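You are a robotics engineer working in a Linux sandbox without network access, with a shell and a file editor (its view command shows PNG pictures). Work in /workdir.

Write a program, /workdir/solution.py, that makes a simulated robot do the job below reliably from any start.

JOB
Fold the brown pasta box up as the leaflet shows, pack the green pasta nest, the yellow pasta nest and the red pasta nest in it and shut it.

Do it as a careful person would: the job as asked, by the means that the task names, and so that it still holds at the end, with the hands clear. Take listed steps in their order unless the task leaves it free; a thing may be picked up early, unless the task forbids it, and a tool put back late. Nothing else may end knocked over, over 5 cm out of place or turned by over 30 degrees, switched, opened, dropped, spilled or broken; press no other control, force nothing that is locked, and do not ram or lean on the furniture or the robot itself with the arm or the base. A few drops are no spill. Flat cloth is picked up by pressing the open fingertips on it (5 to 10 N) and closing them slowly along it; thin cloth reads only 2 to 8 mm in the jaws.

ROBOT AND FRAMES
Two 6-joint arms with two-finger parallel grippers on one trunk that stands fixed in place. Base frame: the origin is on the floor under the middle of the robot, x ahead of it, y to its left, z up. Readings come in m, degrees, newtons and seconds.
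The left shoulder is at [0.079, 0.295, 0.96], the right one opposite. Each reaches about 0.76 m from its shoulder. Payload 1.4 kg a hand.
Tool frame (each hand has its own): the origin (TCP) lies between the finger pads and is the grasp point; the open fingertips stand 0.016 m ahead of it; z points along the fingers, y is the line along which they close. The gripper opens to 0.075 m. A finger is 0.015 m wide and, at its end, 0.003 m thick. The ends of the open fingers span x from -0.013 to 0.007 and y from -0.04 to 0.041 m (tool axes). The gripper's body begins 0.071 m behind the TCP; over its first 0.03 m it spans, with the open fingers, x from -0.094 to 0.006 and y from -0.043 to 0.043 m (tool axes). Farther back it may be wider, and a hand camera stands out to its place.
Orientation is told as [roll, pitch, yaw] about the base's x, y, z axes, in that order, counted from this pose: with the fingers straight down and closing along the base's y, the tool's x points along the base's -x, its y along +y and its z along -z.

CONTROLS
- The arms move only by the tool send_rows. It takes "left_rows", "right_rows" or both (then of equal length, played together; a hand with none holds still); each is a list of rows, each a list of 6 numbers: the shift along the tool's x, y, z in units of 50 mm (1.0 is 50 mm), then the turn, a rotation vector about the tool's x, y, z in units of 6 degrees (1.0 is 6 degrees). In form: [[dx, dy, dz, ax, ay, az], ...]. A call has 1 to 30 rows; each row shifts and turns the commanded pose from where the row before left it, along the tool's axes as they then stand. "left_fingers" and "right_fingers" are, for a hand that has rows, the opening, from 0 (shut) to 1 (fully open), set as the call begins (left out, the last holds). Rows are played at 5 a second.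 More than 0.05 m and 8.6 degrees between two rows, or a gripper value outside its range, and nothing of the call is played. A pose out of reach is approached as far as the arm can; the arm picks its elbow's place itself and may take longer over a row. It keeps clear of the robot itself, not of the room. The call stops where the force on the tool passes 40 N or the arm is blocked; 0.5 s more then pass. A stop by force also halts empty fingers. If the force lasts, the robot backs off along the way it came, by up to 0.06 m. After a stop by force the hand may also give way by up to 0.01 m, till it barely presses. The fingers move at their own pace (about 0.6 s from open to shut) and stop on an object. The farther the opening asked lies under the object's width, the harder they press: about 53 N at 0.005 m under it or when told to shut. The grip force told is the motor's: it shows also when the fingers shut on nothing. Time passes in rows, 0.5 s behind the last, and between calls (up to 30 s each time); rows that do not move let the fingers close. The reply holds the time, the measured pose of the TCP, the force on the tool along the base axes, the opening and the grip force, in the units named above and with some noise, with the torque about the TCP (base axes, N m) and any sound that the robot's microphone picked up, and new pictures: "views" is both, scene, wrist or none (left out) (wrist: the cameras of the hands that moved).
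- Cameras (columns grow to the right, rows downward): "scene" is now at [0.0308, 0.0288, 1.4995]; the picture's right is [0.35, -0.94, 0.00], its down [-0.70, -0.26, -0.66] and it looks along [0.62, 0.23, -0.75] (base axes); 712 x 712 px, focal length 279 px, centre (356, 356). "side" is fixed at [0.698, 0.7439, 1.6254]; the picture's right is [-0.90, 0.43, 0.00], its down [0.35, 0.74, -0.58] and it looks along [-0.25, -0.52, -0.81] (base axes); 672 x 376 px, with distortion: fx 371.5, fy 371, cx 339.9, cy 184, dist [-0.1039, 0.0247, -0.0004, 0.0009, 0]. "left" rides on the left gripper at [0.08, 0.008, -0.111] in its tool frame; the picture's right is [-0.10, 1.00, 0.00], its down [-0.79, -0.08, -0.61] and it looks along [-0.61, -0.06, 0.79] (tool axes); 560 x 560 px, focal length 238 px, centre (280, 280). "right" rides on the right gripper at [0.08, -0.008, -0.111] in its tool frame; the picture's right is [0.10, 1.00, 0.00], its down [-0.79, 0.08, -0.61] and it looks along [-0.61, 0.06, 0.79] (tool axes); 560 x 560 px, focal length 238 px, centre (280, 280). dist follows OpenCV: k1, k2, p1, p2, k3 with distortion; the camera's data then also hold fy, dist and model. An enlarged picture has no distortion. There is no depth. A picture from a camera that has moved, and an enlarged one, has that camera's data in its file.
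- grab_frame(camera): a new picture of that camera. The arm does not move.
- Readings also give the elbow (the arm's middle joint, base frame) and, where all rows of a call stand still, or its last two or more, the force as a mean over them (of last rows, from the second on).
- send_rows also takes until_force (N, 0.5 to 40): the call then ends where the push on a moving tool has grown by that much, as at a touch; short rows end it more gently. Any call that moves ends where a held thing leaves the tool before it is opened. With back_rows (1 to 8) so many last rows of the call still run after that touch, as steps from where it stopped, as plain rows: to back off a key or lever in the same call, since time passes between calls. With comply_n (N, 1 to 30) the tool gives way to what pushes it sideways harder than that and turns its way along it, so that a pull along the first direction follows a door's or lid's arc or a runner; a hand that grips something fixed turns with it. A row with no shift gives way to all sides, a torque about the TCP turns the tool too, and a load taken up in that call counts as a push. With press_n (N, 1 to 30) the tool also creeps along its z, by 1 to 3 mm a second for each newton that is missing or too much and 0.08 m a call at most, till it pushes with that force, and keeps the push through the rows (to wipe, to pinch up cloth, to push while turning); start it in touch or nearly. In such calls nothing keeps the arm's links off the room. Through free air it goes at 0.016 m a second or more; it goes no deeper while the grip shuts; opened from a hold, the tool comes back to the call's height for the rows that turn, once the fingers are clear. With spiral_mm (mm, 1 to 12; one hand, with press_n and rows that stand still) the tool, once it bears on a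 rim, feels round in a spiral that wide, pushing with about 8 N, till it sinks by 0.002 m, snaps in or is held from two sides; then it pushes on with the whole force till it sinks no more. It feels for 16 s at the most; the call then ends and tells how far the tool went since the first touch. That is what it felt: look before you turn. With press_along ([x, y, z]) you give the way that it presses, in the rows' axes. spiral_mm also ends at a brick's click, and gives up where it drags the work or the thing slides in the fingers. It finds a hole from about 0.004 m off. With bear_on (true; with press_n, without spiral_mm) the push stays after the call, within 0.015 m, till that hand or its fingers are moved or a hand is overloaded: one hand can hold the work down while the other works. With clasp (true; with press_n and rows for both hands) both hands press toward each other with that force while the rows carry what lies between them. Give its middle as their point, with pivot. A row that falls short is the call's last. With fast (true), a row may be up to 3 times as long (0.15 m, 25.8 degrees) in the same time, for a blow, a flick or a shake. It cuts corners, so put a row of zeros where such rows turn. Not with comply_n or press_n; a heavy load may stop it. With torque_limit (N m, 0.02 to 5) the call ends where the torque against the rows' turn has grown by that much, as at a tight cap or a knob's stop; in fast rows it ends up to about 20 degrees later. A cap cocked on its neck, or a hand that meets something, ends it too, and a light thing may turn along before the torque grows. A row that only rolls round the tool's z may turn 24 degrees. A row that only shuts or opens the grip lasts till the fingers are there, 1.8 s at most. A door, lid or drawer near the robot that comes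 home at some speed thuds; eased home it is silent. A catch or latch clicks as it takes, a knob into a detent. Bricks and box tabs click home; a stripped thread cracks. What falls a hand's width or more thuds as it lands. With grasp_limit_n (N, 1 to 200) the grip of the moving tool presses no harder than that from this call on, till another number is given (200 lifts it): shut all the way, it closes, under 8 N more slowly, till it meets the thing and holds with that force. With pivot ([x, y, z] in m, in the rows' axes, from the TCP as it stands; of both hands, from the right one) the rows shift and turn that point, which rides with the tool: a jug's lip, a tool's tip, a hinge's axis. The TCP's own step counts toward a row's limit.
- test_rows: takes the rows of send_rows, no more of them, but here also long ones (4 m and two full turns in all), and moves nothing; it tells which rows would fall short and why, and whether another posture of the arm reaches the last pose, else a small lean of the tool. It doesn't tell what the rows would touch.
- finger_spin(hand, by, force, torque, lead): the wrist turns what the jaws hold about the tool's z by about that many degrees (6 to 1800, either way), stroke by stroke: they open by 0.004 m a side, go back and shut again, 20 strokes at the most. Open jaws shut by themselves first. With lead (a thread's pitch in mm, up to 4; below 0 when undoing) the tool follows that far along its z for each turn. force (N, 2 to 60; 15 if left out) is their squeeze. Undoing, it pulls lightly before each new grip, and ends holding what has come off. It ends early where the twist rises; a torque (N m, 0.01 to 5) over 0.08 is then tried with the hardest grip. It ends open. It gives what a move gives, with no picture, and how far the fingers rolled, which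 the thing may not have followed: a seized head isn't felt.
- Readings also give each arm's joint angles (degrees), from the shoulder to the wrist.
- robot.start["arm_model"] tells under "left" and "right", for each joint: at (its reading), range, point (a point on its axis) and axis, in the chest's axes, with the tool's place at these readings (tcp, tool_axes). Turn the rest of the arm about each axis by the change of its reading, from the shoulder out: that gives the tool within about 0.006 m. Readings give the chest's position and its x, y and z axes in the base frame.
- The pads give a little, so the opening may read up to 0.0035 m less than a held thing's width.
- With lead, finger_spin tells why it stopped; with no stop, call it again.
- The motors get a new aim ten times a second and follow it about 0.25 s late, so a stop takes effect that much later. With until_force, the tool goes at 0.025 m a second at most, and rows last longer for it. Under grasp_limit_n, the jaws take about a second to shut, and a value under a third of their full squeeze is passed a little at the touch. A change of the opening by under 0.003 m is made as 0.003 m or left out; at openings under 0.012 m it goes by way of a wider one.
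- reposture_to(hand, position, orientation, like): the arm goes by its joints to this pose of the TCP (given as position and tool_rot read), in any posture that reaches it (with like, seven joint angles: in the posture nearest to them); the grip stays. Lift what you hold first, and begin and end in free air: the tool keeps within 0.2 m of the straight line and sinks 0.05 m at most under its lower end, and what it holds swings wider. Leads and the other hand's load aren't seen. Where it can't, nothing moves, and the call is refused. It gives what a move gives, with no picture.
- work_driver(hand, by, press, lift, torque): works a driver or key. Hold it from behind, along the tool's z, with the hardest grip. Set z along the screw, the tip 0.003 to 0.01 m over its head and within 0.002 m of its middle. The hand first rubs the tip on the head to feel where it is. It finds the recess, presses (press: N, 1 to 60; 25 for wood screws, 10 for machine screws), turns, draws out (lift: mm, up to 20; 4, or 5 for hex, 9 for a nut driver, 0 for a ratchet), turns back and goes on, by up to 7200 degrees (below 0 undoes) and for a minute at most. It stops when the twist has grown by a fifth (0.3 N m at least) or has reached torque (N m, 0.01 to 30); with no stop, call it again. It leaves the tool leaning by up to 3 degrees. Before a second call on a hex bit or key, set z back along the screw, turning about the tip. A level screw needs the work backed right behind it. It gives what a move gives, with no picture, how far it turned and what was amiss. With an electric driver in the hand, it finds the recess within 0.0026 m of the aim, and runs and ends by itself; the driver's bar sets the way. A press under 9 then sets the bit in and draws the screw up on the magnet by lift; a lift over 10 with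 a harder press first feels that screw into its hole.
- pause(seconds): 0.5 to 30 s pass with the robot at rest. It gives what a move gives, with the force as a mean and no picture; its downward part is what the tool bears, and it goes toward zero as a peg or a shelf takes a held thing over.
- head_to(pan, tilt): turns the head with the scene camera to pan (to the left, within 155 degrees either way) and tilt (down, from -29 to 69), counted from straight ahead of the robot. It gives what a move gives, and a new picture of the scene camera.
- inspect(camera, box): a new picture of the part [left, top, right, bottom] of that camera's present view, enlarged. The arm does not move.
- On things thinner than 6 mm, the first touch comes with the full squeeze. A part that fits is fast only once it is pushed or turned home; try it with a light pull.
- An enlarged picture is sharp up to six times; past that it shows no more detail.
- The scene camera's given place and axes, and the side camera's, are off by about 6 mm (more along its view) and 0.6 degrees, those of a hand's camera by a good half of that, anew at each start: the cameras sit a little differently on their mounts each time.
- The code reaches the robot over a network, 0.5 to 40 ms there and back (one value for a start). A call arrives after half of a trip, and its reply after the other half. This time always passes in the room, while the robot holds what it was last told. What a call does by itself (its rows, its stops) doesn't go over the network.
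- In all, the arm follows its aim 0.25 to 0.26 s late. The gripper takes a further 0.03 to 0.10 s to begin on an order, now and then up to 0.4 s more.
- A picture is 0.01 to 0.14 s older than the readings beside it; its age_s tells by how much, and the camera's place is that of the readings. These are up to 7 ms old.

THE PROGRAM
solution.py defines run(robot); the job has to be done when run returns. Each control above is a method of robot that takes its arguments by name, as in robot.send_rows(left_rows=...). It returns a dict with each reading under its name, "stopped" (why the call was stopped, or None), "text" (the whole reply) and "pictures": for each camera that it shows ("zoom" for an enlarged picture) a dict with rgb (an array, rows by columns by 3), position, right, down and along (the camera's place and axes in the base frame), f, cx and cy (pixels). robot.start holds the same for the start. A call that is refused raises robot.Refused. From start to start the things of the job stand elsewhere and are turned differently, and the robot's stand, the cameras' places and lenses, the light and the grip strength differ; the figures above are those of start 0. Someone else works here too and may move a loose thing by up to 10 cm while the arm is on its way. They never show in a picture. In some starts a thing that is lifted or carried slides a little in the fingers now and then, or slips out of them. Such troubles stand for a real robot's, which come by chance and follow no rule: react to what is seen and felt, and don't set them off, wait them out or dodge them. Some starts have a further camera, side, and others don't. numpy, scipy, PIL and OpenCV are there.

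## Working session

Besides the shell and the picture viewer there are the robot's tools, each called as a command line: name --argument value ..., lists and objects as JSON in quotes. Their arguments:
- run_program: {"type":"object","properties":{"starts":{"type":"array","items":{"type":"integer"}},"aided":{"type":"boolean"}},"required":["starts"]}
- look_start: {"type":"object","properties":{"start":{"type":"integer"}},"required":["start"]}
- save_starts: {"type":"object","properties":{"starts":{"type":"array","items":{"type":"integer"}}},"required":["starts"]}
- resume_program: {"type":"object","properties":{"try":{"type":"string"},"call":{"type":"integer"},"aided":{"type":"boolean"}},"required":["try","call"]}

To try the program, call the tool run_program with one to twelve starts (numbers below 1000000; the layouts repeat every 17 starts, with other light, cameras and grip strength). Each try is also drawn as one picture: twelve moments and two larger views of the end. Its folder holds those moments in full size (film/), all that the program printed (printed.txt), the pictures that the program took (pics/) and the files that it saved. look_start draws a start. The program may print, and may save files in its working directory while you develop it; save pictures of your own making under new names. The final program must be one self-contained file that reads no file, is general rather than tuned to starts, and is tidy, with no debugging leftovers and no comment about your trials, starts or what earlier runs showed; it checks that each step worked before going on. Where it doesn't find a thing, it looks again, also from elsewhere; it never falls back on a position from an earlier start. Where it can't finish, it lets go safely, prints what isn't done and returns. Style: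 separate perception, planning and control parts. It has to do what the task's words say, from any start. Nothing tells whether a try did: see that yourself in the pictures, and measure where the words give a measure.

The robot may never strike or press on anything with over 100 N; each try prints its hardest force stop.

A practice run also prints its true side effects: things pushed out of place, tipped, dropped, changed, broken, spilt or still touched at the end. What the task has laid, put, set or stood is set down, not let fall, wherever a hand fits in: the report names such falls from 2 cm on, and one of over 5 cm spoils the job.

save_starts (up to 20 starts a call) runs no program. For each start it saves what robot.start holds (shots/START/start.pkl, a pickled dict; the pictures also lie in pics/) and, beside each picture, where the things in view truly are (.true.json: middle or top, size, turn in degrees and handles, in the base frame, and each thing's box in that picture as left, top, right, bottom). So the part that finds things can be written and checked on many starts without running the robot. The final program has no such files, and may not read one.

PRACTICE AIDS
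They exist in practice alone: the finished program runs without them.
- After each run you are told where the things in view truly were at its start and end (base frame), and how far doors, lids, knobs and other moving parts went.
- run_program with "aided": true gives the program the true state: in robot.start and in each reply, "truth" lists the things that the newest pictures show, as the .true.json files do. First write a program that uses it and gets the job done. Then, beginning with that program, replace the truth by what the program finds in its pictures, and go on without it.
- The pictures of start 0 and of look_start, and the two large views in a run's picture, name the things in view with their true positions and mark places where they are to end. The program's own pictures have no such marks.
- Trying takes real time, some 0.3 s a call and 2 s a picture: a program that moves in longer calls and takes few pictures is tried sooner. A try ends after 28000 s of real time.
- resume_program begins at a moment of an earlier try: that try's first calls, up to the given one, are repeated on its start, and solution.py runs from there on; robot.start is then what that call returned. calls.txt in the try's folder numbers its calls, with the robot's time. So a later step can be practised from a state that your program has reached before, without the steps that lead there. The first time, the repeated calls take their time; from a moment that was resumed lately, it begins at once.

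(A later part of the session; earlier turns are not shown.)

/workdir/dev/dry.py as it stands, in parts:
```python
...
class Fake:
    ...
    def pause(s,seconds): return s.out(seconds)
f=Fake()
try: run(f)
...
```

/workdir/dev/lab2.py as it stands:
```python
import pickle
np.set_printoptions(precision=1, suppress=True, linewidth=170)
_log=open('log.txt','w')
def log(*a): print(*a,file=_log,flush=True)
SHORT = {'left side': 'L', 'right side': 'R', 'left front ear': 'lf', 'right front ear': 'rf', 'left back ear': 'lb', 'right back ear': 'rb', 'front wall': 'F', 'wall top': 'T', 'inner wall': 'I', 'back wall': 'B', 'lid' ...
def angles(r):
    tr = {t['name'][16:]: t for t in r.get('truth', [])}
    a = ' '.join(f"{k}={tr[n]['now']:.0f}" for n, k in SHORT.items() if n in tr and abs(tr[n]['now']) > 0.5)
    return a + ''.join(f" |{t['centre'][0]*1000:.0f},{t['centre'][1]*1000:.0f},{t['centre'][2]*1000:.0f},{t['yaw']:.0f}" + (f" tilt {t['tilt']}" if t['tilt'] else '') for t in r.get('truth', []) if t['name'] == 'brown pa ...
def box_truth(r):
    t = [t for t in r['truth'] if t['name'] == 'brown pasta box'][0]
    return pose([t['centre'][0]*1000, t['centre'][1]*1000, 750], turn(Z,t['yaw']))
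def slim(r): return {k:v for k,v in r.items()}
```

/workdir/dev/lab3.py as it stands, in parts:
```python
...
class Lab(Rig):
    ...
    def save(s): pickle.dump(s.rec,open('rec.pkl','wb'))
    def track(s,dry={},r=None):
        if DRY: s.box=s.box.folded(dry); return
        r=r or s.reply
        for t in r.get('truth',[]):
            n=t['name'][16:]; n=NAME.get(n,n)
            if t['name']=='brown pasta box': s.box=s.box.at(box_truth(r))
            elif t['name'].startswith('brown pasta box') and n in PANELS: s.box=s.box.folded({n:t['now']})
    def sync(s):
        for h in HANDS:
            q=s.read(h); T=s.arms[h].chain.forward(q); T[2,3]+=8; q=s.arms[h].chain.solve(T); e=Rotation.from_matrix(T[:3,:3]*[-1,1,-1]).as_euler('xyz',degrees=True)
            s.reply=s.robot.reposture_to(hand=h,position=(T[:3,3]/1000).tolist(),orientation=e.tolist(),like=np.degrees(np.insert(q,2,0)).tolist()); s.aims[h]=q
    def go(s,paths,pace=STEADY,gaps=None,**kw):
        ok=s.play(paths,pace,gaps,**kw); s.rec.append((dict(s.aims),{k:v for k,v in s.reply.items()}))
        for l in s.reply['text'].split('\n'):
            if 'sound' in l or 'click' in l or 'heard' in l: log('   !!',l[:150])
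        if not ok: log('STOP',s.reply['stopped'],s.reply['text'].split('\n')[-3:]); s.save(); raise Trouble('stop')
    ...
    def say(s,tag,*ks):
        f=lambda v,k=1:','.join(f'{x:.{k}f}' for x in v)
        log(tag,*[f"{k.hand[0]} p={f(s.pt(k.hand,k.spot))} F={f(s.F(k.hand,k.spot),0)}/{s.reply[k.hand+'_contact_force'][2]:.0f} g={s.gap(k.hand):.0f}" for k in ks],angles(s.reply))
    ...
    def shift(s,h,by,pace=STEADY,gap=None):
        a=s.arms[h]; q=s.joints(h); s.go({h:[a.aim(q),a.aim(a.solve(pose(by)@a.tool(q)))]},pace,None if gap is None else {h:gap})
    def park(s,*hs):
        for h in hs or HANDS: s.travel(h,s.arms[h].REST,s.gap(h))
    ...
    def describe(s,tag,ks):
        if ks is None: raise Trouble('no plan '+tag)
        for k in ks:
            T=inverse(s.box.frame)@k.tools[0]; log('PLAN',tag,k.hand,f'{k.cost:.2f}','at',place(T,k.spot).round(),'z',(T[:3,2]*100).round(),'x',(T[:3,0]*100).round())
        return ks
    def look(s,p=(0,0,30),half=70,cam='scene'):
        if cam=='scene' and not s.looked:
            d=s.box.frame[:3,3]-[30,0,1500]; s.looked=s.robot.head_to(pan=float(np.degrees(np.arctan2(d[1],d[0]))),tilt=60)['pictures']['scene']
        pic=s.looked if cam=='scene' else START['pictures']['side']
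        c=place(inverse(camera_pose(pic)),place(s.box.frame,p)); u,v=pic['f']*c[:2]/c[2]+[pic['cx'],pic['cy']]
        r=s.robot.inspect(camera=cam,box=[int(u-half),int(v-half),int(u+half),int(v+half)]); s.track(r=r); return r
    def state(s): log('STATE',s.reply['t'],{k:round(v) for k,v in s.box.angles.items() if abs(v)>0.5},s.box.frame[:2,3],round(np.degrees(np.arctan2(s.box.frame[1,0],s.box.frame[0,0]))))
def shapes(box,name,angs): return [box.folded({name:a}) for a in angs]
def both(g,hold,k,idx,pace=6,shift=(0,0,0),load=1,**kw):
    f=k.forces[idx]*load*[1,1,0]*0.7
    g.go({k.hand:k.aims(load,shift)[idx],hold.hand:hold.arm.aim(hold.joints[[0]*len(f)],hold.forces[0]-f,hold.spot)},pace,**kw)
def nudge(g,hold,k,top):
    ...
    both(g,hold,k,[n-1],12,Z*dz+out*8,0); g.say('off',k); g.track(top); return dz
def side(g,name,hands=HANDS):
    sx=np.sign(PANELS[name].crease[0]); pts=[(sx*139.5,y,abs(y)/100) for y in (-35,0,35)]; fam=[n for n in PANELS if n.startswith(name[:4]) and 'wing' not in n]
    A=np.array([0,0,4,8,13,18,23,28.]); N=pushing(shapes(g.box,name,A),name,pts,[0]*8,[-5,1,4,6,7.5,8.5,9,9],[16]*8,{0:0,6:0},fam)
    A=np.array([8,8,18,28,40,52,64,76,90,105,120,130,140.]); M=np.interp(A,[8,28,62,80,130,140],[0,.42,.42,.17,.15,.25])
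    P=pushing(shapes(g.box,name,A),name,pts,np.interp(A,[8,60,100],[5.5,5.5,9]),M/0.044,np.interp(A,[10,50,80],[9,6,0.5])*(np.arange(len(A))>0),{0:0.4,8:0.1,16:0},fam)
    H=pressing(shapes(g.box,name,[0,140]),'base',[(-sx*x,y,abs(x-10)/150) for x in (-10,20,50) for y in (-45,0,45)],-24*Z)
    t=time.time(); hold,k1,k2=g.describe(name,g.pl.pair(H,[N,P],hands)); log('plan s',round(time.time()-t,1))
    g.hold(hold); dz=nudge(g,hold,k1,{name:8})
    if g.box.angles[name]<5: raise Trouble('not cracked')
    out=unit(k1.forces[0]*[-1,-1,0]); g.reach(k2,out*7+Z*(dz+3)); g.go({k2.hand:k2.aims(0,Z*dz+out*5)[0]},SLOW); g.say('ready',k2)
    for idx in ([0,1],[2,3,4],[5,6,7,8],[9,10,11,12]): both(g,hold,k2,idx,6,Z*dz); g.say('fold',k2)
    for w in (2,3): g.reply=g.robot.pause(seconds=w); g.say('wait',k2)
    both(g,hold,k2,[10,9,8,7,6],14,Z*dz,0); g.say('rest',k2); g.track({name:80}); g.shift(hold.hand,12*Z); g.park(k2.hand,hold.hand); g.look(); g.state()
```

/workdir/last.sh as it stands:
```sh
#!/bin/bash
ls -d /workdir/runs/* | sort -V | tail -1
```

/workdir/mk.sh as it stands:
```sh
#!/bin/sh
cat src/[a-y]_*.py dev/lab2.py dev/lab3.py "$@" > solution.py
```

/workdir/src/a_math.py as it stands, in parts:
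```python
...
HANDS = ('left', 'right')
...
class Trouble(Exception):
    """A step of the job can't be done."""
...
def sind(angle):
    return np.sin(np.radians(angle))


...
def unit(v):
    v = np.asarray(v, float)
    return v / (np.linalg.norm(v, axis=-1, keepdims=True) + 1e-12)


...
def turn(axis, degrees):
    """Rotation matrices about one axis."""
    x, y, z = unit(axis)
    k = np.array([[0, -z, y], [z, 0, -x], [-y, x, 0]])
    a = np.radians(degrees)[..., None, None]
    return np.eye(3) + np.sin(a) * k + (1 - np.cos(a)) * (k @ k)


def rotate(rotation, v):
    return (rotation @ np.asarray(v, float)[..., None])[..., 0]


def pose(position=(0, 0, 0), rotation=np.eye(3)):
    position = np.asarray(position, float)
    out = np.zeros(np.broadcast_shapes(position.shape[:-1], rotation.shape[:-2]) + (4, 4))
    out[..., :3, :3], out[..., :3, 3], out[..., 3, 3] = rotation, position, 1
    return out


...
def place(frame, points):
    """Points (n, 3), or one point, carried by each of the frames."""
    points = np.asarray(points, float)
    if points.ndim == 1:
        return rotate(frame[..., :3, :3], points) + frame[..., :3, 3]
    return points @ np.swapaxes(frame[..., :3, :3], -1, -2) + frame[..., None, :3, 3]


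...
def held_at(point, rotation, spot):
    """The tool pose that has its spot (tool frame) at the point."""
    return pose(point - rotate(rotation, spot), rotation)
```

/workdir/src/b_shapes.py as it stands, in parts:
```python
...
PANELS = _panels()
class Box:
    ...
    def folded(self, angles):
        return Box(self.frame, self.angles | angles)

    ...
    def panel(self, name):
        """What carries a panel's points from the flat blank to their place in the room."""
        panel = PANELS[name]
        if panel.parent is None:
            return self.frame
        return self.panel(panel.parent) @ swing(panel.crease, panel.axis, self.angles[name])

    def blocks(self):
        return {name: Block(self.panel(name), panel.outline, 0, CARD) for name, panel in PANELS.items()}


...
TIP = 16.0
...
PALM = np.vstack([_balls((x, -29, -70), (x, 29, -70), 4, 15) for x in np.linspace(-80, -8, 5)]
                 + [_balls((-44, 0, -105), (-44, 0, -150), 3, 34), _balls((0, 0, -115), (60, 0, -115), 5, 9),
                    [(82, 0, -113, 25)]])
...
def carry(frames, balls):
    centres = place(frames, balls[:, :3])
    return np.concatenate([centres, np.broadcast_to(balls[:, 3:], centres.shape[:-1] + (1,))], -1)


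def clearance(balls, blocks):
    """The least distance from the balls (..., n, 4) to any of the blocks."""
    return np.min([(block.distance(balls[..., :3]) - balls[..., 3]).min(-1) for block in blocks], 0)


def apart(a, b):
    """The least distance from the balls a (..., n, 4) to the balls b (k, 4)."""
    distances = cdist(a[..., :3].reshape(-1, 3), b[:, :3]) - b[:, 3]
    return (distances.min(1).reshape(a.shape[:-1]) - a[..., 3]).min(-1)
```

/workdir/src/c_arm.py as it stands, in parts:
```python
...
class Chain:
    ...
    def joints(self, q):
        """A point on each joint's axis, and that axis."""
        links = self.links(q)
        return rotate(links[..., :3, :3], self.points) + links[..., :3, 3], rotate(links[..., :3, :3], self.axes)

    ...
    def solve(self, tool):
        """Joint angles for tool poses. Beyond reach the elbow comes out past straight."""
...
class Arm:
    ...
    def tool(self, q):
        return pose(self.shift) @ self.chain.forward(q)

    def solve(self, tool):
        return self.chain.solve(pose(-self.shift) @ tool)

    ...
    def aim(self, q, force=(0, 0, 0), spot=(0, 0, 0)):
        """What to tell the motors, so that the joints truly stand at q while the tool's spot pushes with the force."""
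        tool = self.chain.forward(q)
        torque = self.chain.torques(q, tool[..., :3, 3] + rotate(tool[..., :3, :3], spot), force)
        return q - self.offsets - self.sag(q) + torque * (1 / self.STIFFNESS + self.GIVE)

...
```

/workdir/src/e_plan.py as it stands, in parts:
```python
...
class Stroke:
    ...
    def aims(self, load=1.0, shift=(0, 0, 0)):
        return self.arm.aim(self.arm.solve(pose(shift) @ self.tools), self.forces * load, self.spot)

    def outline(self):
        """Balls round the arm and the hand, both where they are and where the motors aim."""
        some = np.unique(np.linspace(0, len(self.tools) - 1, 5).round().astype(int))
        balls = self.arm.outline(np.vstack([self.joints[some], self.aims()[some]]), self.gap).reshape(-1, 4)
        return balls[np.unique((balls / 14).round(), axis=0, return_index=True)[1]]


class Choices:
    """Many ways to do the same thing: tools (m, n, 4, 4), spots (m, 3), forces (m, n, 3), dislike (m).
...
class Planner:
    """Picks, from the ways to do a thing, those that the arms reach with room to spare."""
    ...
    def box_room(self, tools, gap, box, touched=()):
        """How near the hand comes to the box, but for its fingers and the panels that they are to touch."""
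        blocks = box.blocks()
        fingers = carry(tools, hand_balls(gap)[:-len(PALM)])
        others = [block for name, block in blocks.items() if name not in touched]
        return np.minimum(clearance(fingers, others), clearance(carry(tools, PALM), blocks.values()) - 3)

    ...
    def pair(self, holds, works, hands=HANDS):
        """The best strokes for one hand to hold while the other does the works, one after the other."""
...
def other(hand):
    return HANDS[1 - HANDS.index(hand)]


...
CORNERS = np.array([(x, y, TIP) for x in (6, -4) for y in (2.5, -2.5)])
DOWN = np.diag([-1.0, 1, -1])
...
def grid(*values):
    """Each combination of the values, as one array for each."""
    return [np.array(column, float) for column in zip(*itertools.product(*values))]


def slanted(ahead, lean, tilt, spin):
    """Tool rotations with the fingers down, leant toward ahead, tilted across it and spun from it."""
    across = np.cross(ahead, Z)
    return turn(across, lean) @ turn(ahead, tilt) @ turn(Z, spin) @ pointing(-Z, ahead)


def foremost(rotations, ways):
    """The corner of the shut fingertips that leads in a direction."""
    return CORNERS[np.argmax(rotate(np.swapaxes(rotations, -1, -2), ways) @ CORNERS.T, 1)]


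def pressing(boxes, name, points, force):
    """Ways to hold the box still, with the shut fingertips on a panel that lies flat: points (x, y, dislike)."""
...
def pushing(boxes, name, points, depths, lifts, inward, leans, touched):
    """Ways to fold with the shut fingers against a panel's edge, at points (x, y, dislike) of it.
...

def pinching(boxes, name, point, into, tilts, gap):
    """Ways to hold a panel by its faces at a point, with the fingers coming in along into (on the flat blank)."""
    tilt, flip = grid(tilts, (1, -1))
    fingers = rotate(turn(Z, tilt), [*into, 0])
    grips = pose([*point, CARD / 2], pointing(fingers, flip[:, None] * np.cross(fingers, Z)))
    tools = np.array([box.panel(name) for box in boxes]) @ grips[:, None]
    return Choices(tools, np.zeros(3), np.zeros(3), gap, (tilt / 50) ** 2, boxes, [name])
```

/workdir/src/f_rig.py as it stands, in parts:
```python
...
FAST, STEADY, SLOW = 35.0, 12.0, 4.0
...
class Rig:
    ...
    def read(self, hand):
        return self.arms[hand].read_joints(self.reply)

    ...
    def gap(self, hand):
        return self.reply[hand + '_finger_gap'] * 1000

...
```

```bash
cd /workdir; head -70 $(./last.sh)/log.txt | grep -v PLAN | cut -c1-150
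```

```text
plan s 1.5
hold l p=20.0,50.6,-0.4 F=-0,2,-21/27 g=0  |392,69,751,45
down dz=-3.1 r p=-147.8,3.3,-3.2 F=1,-1,-6/5 g=0  |392,69,751,45
edge r p=-140.6,1.9,-2.9 F=9,-1,-5/2 g=0  |392,69,751,45
load r p=-144.8,1.1,-3.3 F=18,-1,-6/-2 g=0  |392,69,751,45
lift r p=-145.5,1.0,-1.0 F=18,-2,-3/-2 g=0 L=4 |392,69,751,45
lift r p=-143.2,0.7,7.4 F=20,-2,-3/-4 g=0 L=13 |392,69,751,45
lift r p=-137.7,0.0,22.7 F=20,-2,-4/0 g=0 L=33 |393,69,751,45
off r p=-142.1,-1.3,20.0 F=-0,0,0/-0 g=0 L=12 |393,69,751,45
ready r p=-141.9,0.3,-2.0 F=0,-0,1/2 g=0 L=12 |393,69,751,45
fold r p=-139.9,-0.7,-1.9 F=11,2,-4/0 g=0 L=12 |393,69,751,45
fold r p=-108.2,0.8,34.5 F=10,1,-3/-2 g=0 L=71 |393,69,751,45
fold r p=-77.8,-2.3,45.2 F=1,1,-3/1 g=0 L=42 |393,68,751,45
fold r p=-55.7,-3.4,23.8 F=1,0,-2/1 g=0 L=42 |393,68,751,45
wait r p=-55.5,-3.4,23.8 F=1,0,-2/1 g=0 L=42 |393,68,751,45
wait r p=-55.3,-3.4,23.8 F=1,0,-2/1 g=0 L=42 |393,68,751,45
rest r p=-113.0,0.1,33.4 F=-0,-1,2/-2 g=0 L=42 |393,68,751,45
STATE 63.6 {'left side': 42} [393.  68.] 45
plan s 0.4
hold r p=-22.6,44.3,-3.6 F=-2,2,-21/27 g=0 L=42 |393,68,751,45
down dz=-1.8 l p=145.5,-0.3,-1.8 F=-1,1,-7/10 g=0 L=42 |393,68,751,45
edge l p=140.6,-0.8,-1.8 F=-9,0,-5/6 g=0 L=42 |393,68,751,45
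load l p=142.6,-0.7,-1.2 F=-18,1,-5/10 g=0 L=42 |393,68,751,45
lift l p=142.4,-1.4,-2.1 F=-18,0,1/2 g=0 L=42 |393,68,751,45
lift l p=141.4,-1.9,2.8 F=-19,0,5/-2 g=0 L=42 R=6 |393,68,751,45
lift l p=136.8,-3.0,18.9 F=-21,0,1/1 g=0 L=42 R=25 |393,68,751,45
off l p=142.3,1.2,21.7 F=0,0,-0/1 g=0 L=42 R=6 |393,68,751,45
ready l p=145.2,-0.3,1.7 F=0,0,-2/2 g=0 L=42 R=6 |393,68,751,45
fold l p=140.7,2.3,-1.5 F=-10,-0,0/1 g=0 L=42 R=7 |393,68,751,45
fold l p=128.5,1.9,26.5 F=-12,0,1/1 g=0 L=42 R=44 |393,68,751,45
fold l p=101.9,2.8,41.0 F=-7,-1,-1/6 g=0 L=42 R=81 |393,68,751,45
fold l p=67.7,1.4,24.6 F=-5,-1,-4/4 g=0 L=42 R=135 rf=-1 rb=-1 |393,68,751,45
wait l p=67.5,1.4,24.3 F=-5,-1,-4/4 g=0 L=42 R=135 rf=-2 rb=-2 |393,68,751,45
wait l p=67.4,1.3,24.2 F=-5,-1,-4/4 g=0 L=42 R=136 rf=-2 rb=-2 |394,68,751,45
rest l p=115.1,2.6,37.6 F=-1,0,-0/0 g=0 L=42 R=79 rf=-1 rb=-1 |394,68,751,45
STATE 117.7 {'right side': 79, 'right front ear': -1, 'right back ear': -1, 'left side': 42} [394.  68.] 45
```

```bash
cd /workdir
python3 - <<'EOF'
s=open('src/e_plan.py').read()
s=s.replace('''        others = [block for name, block in blocks.items() if name not in touched]
        return np.minimum(clearance(fingers, others), clearance(carry(tools, PALM), blocks.values()) - 3)''','''        room = [clearance(fingers, [block]) * (2.5 if name in touched else 1) + (8 if name in touched else 0)
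                for name, block in blocks.items()]
        return np.minimum(np.min(room, 0), clearance(carry(tools, PALM), blocks.values()) - 3)''')
s=s.replace('''def pinching(''','''def sweeping(boxes, name, point, height, forces):
    """Ways to turn an upright panel, with the shut fingertips low on its outer face."""
    frames = np.array([box.panel(name) for box in boxes])
    across = unit(frames[:, :3, 2] * [1, 1, 0])
    turned = np.degrees(np.unwrap(np.arctan2(across[:, 1], across[:, 0])))
    lean, heading, spin, follow = grid((3, 12, 22), range(-80, 81, 40), range(-180, 180, 25), (0, 0.4, 0.8))
    spins = spin[:, None] + follow[:, None] * (turned - turned[0])
    rotations = (turn(Z, heading) @ turn(Y, -lean))[:, None] @ turn(Z, spins) @ DOWN
    middle = CORNERS.mean(0)
    reach = (rotate(np.swapaxes(rotations, -1, -2), across) @ (CORNERS - middle).T).max(-1)
    tips = place(frames, (*point, 0)) - across * reach[..., None]
    tips[..., 2] = boxes[0].frame[2, 3] + height + 5 * sind(lean)[:, None]
    return Choices(held_at(tips, rotations, middle), middle, across * np.reshape(forces, (-1, 1)), 0,
                   (lean / 45) ** 2 + follow / 8, boxes, [name])


def rolling(boxes, name, point, forces, gaps):
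    """Ways to roll a panel over the top, with the leading fingertip of the open hand on its outer face."""
    frames = np.array([box.panel(name) for box in boxes])
    ahead = boxes[0].frame[:3, 1]
    along, tilt, spin = grid((-20, 0, 20), range(-36, 37, 9), (-90, 90))
    rotations = slanted(ahead, 0 * tilt, tilt, spin)
    spots = np.stack([np.where(tilt * spin > 0, -4.0, 6), np.sign(rotations[:, :, 1] @ ahead) * (gaps / 2 + 1.25), TIP + 0 * tilt], 1)
    spots[:, 0] = foremost(rotations, -Z)[:, 0]
    tips = np.swapaxes(place(frames, np.c_[along, point + 0 * along, -1 + 0 * along]), 0, 1)
    return Choices(held_at(tips, rotations[:, None], spots[:, None]), spots, forces, gaps, (tilt / 45) ** 2 + np.abs(along) / 100,
                   boxes, [name, 'wall top'])


def pinching(''')
open('src/e_plan.py','w').write(s)
s=open('dev/lab3.py').read()
s=s[:s.index("def side(")]+'''def away(g,k,by,top=None):
    a=k.arm; g.go({k.hand:a.aim(a.solve(pose(by)@g.tool(k.hand)))},STEADY)
def side(g,name,hands=HANDS):
    sx=np.sign(PANELS[name].crease[0]); pts=[(sx*139.5,y,abs(y)/100) for y in (-35,0,35)]; fam=[n for n in PANELS if n.startswith(name[:4]) and 'wing' not in n]
    A=np.array([0,0,4,8,13,18,24,30.]); N=pushing(shapes(g.box,name,A),name,pts,[0]*8,[-5,1,4,6,7.5,8.5,9,9],[16]*8,{0:0,6:0},fam)
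    A=np.array([8,8,18,28,40,52,64,76]); M=np.interp(A,[8,28,62,76],[0,.42,.42,.3])
    P=pushing(shapes(g.box,name,A),name,pts,[5.5]*8,M/0.046,np.interp(A,[10,50,76],[9,6,4])*(np.arange(len(A))>0),{0:0.4,8:0.1,16:0},fam)
    A=np.array([35,50,65,80,95,110,125,140.]); S=pushing(shapes(g.box,name,A),name,pts,[15]*8,np.interp(A,[50,90,130,140],[0,.14,.16,.25])/0.035,[0]*8,{0:0.1,8:0,16:0},fam)
    H=pressing(shapes(g.box,name,[0,140]),'base',[(-sx*x,y,abs(x-10)/150) for x in (-10,20,50) for y in (-45,0,45)],-24*Z)
    hold,k1,k2,k3=g.describe(name,g.pl.pair(H,[N,P,S],hands)); out=unit(k1.forces[0]*[-1,-1,0]); dz=-2
    g.hold(hold)
    if g.box.angles[name]<5: dz=nudge(g,hold,k1,{name:8})
    if g.box.angles[name]<5: raise Trouble('not cracked')
    if g.box.angles[name]<33:
        g.reach(k2,out*7+Z*(dz+3)); g.go({k2.hand:k2.aims(0,Z*dz+out*5)[0]},SLOW); g.say('ready',k2)
        for idx in ([0,1],[2,3,4],[5,6,7]): both(g,hold,k2,idx,6,Z*dz); g.say('break',k2)
        both(g,hold,k2,[5,4],14,Z*dz+out*12,0); g.track({name:42})
    g.reach(k3,out*7); both(g,hold,k3,list(range(8)),10,Z*dz); g.say('set',k3)
    g.reply=g.robot.pause(seconds=4); g.say('wait',k3)
    both(g,hold,k3,[6,5,4,3,2,1],14,Z*dz,0); g.say('rest',k3); g.track({name:80}); g.shift(hold.hand,12*Z); g.look(); g.state()
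def ear(g,name,top=152,hands=HANDS):
    p=PANELS[name]; sx=np.sign(p.crease[0]); sy=np.sign(p.crease[1]); b=g.box.folded({p.parent:88})
    A=np.r_[0,np.linspace(15,top,10)]; S=sweeping(shapes(b,name,A),name,(sx*100,sy*(73.2+42)),6.5,np.interp(A,[0,25,60,80],[0,3,3,1]))
    H=pressing(shapes(g.box,name,[0,top]),'base',[(x,y,0) for x in (-45,0,45) for y in (-40,0,40)]+[(x,y*-sy,0.1) for x in (-45,0,45) for y in (110,160)],-12*Z)
    hold,k=g.describe(name,g.pl.pair(H,[S],hands)); out=g.box.frame[:3,0]*sx
    g.stage(hold,k); g.reach(k,out*16); 
    for idx in ([0,1,2],[3,4,5],[6,7],[8,9,10]): both(g,hold,k,idx,8,-2*Z); g.say('ear',k)
    g.reply=g.robot.pause(seconds=3); g.say('wait',k)
    both(g,hold,k,[9,8,7,6,5,4],14,-2*Z,0); g.say('rest',k); g.track({name:88}); g.shift(k.hand,55*Z,FAST); g.shift(hold.hand,12*Z); g.look(); g.state()
def stage(g,hold,*ks):
    o=other(hold.hand)
    if apart(g.arms[o].outline(g.joints(o),g.gap(o)),hold.outline())<15: g.park(o)
    g.hold(hold)
Lab.stage=stage
'''
s=s.replace("    g.hold(hold)\n    if g.box","    g.stage(hold)\n    if g.box")
open('dev/lab3.py','w').write(s)
EOF
cat > dev/e9.py <<'EOF'
def run(robot):
    g=Lab(robot,{'left side':42,'right side':79}); g.sync(); g.look()
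    try:
        side(g,'left side')
        for n in ('left front ear','right front ear','left back ear','right back ear'): ear(g,n)
    except Trouble as e: log('TROUBLE',e)
    g.park(); g.look(); g.state(); g.save()
EOF
sed -i "s/f=Fake()/f=Fake()\nif len(sys.argv)>1:\n    for h in HANDS: f.T[h]=f.a[h].chain.forward(Arm.REST)\n    f.start=f.out(0)/" dev/dry.py
./mk.sh dev/e9.py; python3 dev/dry.py rest 2>&1 | tail -8; grep -E "PLAN|TROU" /tmp/log.txt; tail -2 runs/022_start9/calls.txt
```

```text
last: STATE 30.4 {'right side': 79, 'left side': 80} [392. 69.] 45
dry t 30.4
PLAN left side left 0.16 at [20. 45.  3.] z [ -8. -28. -96.] x [-51.  84. -21.]
PLAN left side right 0.00 at [-139.   -0.   -0.] z [   0.    0. -100.] x [   0. -100.    0.]
PLAN left side right 0.08 at [-138.   -0.    1.] z [ 27.  21. -94.] x [-6. 98. 20.]
PLAN left side right 0.29 at [-129.   -0.   13.] z [ 14.   0. -99.] x [  0. 100.   0.]
TROUBLE no plan left front ear
50 117.7 s send_rows
51 117.7 s inspect
```

```bash
cd /workdir && ls -la . src dev && wc -l src/*.py dev/*.py
```

```text
.:
total 92
drwxr-xr-x  8 agent agent  4096 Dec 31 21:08 .
drwxr-xr-x 22 root  root   4096 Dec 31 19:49 ..
drwxr-xr-x  2 agent agent  4096 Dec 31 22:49 dev
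-rwxr-xr-x  1 agent agent    54 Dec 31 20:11 last.sh
-rw-r--r--  1 agent agent     0 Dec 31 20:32 log.txt
-rwxr-xr-x  1 agent agent    72 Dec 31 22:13 mk.sh
drwxr-xr-x  2 agent agent  4096 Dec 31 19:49 pics
drwxr-xr-x 23 agent agent  4096 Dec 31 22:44 runs
drwxr-xr-x 19 agent agent  4096 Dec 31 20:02 shots
-rw-r--r--  1 agent agent 44165 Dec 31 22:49 solution.py
drwxr-xr-x  2 agent agent  4096 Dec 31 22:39 src
drwxr-xr-x  3 agent agent  4096 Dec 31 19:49 start0

dev:
total 92
drwxr-xr-x 2 agent agent 4096 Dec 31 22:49 .
drwxr-xr-x 8 agent agent 4096 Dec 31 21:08 ..
-rw-r--r-- 1 agent agent 5201 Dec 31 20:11 base.py
-rw-r--r-- 1 agent agent 1388 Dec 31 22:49 dry.py
-rw-r--r-- 1 agent agent 1438 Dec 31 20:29 e1.py
-rw-r--r-- 1 agent agent 1352 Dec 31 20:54 e2.py
-rw-r--r-- 1 agent agent  278 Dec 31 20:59 e3.py
-rw-r--r-- 1 agent agent  980 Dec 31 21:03 e4.py
-rw-r--r-- 1 agent agent 2690 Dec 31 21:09 e5.py
-rw-r--r-- 1 agent agent 1602 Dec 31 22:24 e6.py
-rw-r--r-- 1 agent agent 1165 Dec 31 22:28 e7.py
-rw-r--r-- 1 agent agent  186 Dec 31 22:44 e8.py
-rw-r--r-- 1 agent agent  306 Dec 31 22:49 e9.py
-rw-r--r-- 1 agent agent  562 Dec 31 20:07 grid.py
-rw-r--r-- 1 agent agent 3269 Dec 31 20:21 kin.py
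-rw-r--r-- 1 agent agent 2970 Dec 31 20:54 lab.py
-rw-r--r-- 1 agent agent 1065 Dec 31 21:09 lab2.py
-rw-r--r-- 1 agent agent 8037 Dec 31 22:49 lab3.py
-rw-r--r-- 1 agent agent 3641 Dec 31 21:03 ops.py
-rw-r--r-- 1 agent agent 4360 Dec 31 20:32 vis0.py

src:
total 48
drwxr-xr-x 2 agent agent  4096 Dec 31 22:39 .
drwxr-xr-x 8 agent agent  4096 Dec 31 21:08 ..
-rw-r--r-- 1 agent agent  3392 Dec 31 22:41 a_math.py
-rw-r--r-- 1 agent agent  7146 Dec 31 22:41 b_shapes.py
-rw-r--r-- 1 agent agent  6946 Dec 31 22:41 c_arm.py
-rw-r--r-- 1 agent agent 13878 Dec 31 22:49 e_plan.py
-rw-r--r-- 1 agent agent  3395 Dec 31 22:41 f_rig.py
  118 src/a_math.py
  160 src/b_shapes.py
  138 src/c_arm.py
  258 src/e_plan.py
   72 src/f_rig.py
   87 dev/base.py
   25 dev/dry.py
   22 dev/e1.py
   25 dev/e2.py
    6 dev/e3.py
   20 dev/e4.py
   38 dev/e5.py
   25 dev/e6.py
   18 dev/e7.py
    6 dev/e8.py
    7 dev/e9.py
   12 dev/grid.py
   62 dev/kin.py
   50 dev/lab.py
   13 dev/lab2.py
  109 dev/lab3.py
   62 dev/ops.py
   66 dev/vis0.py
 1399 total
```

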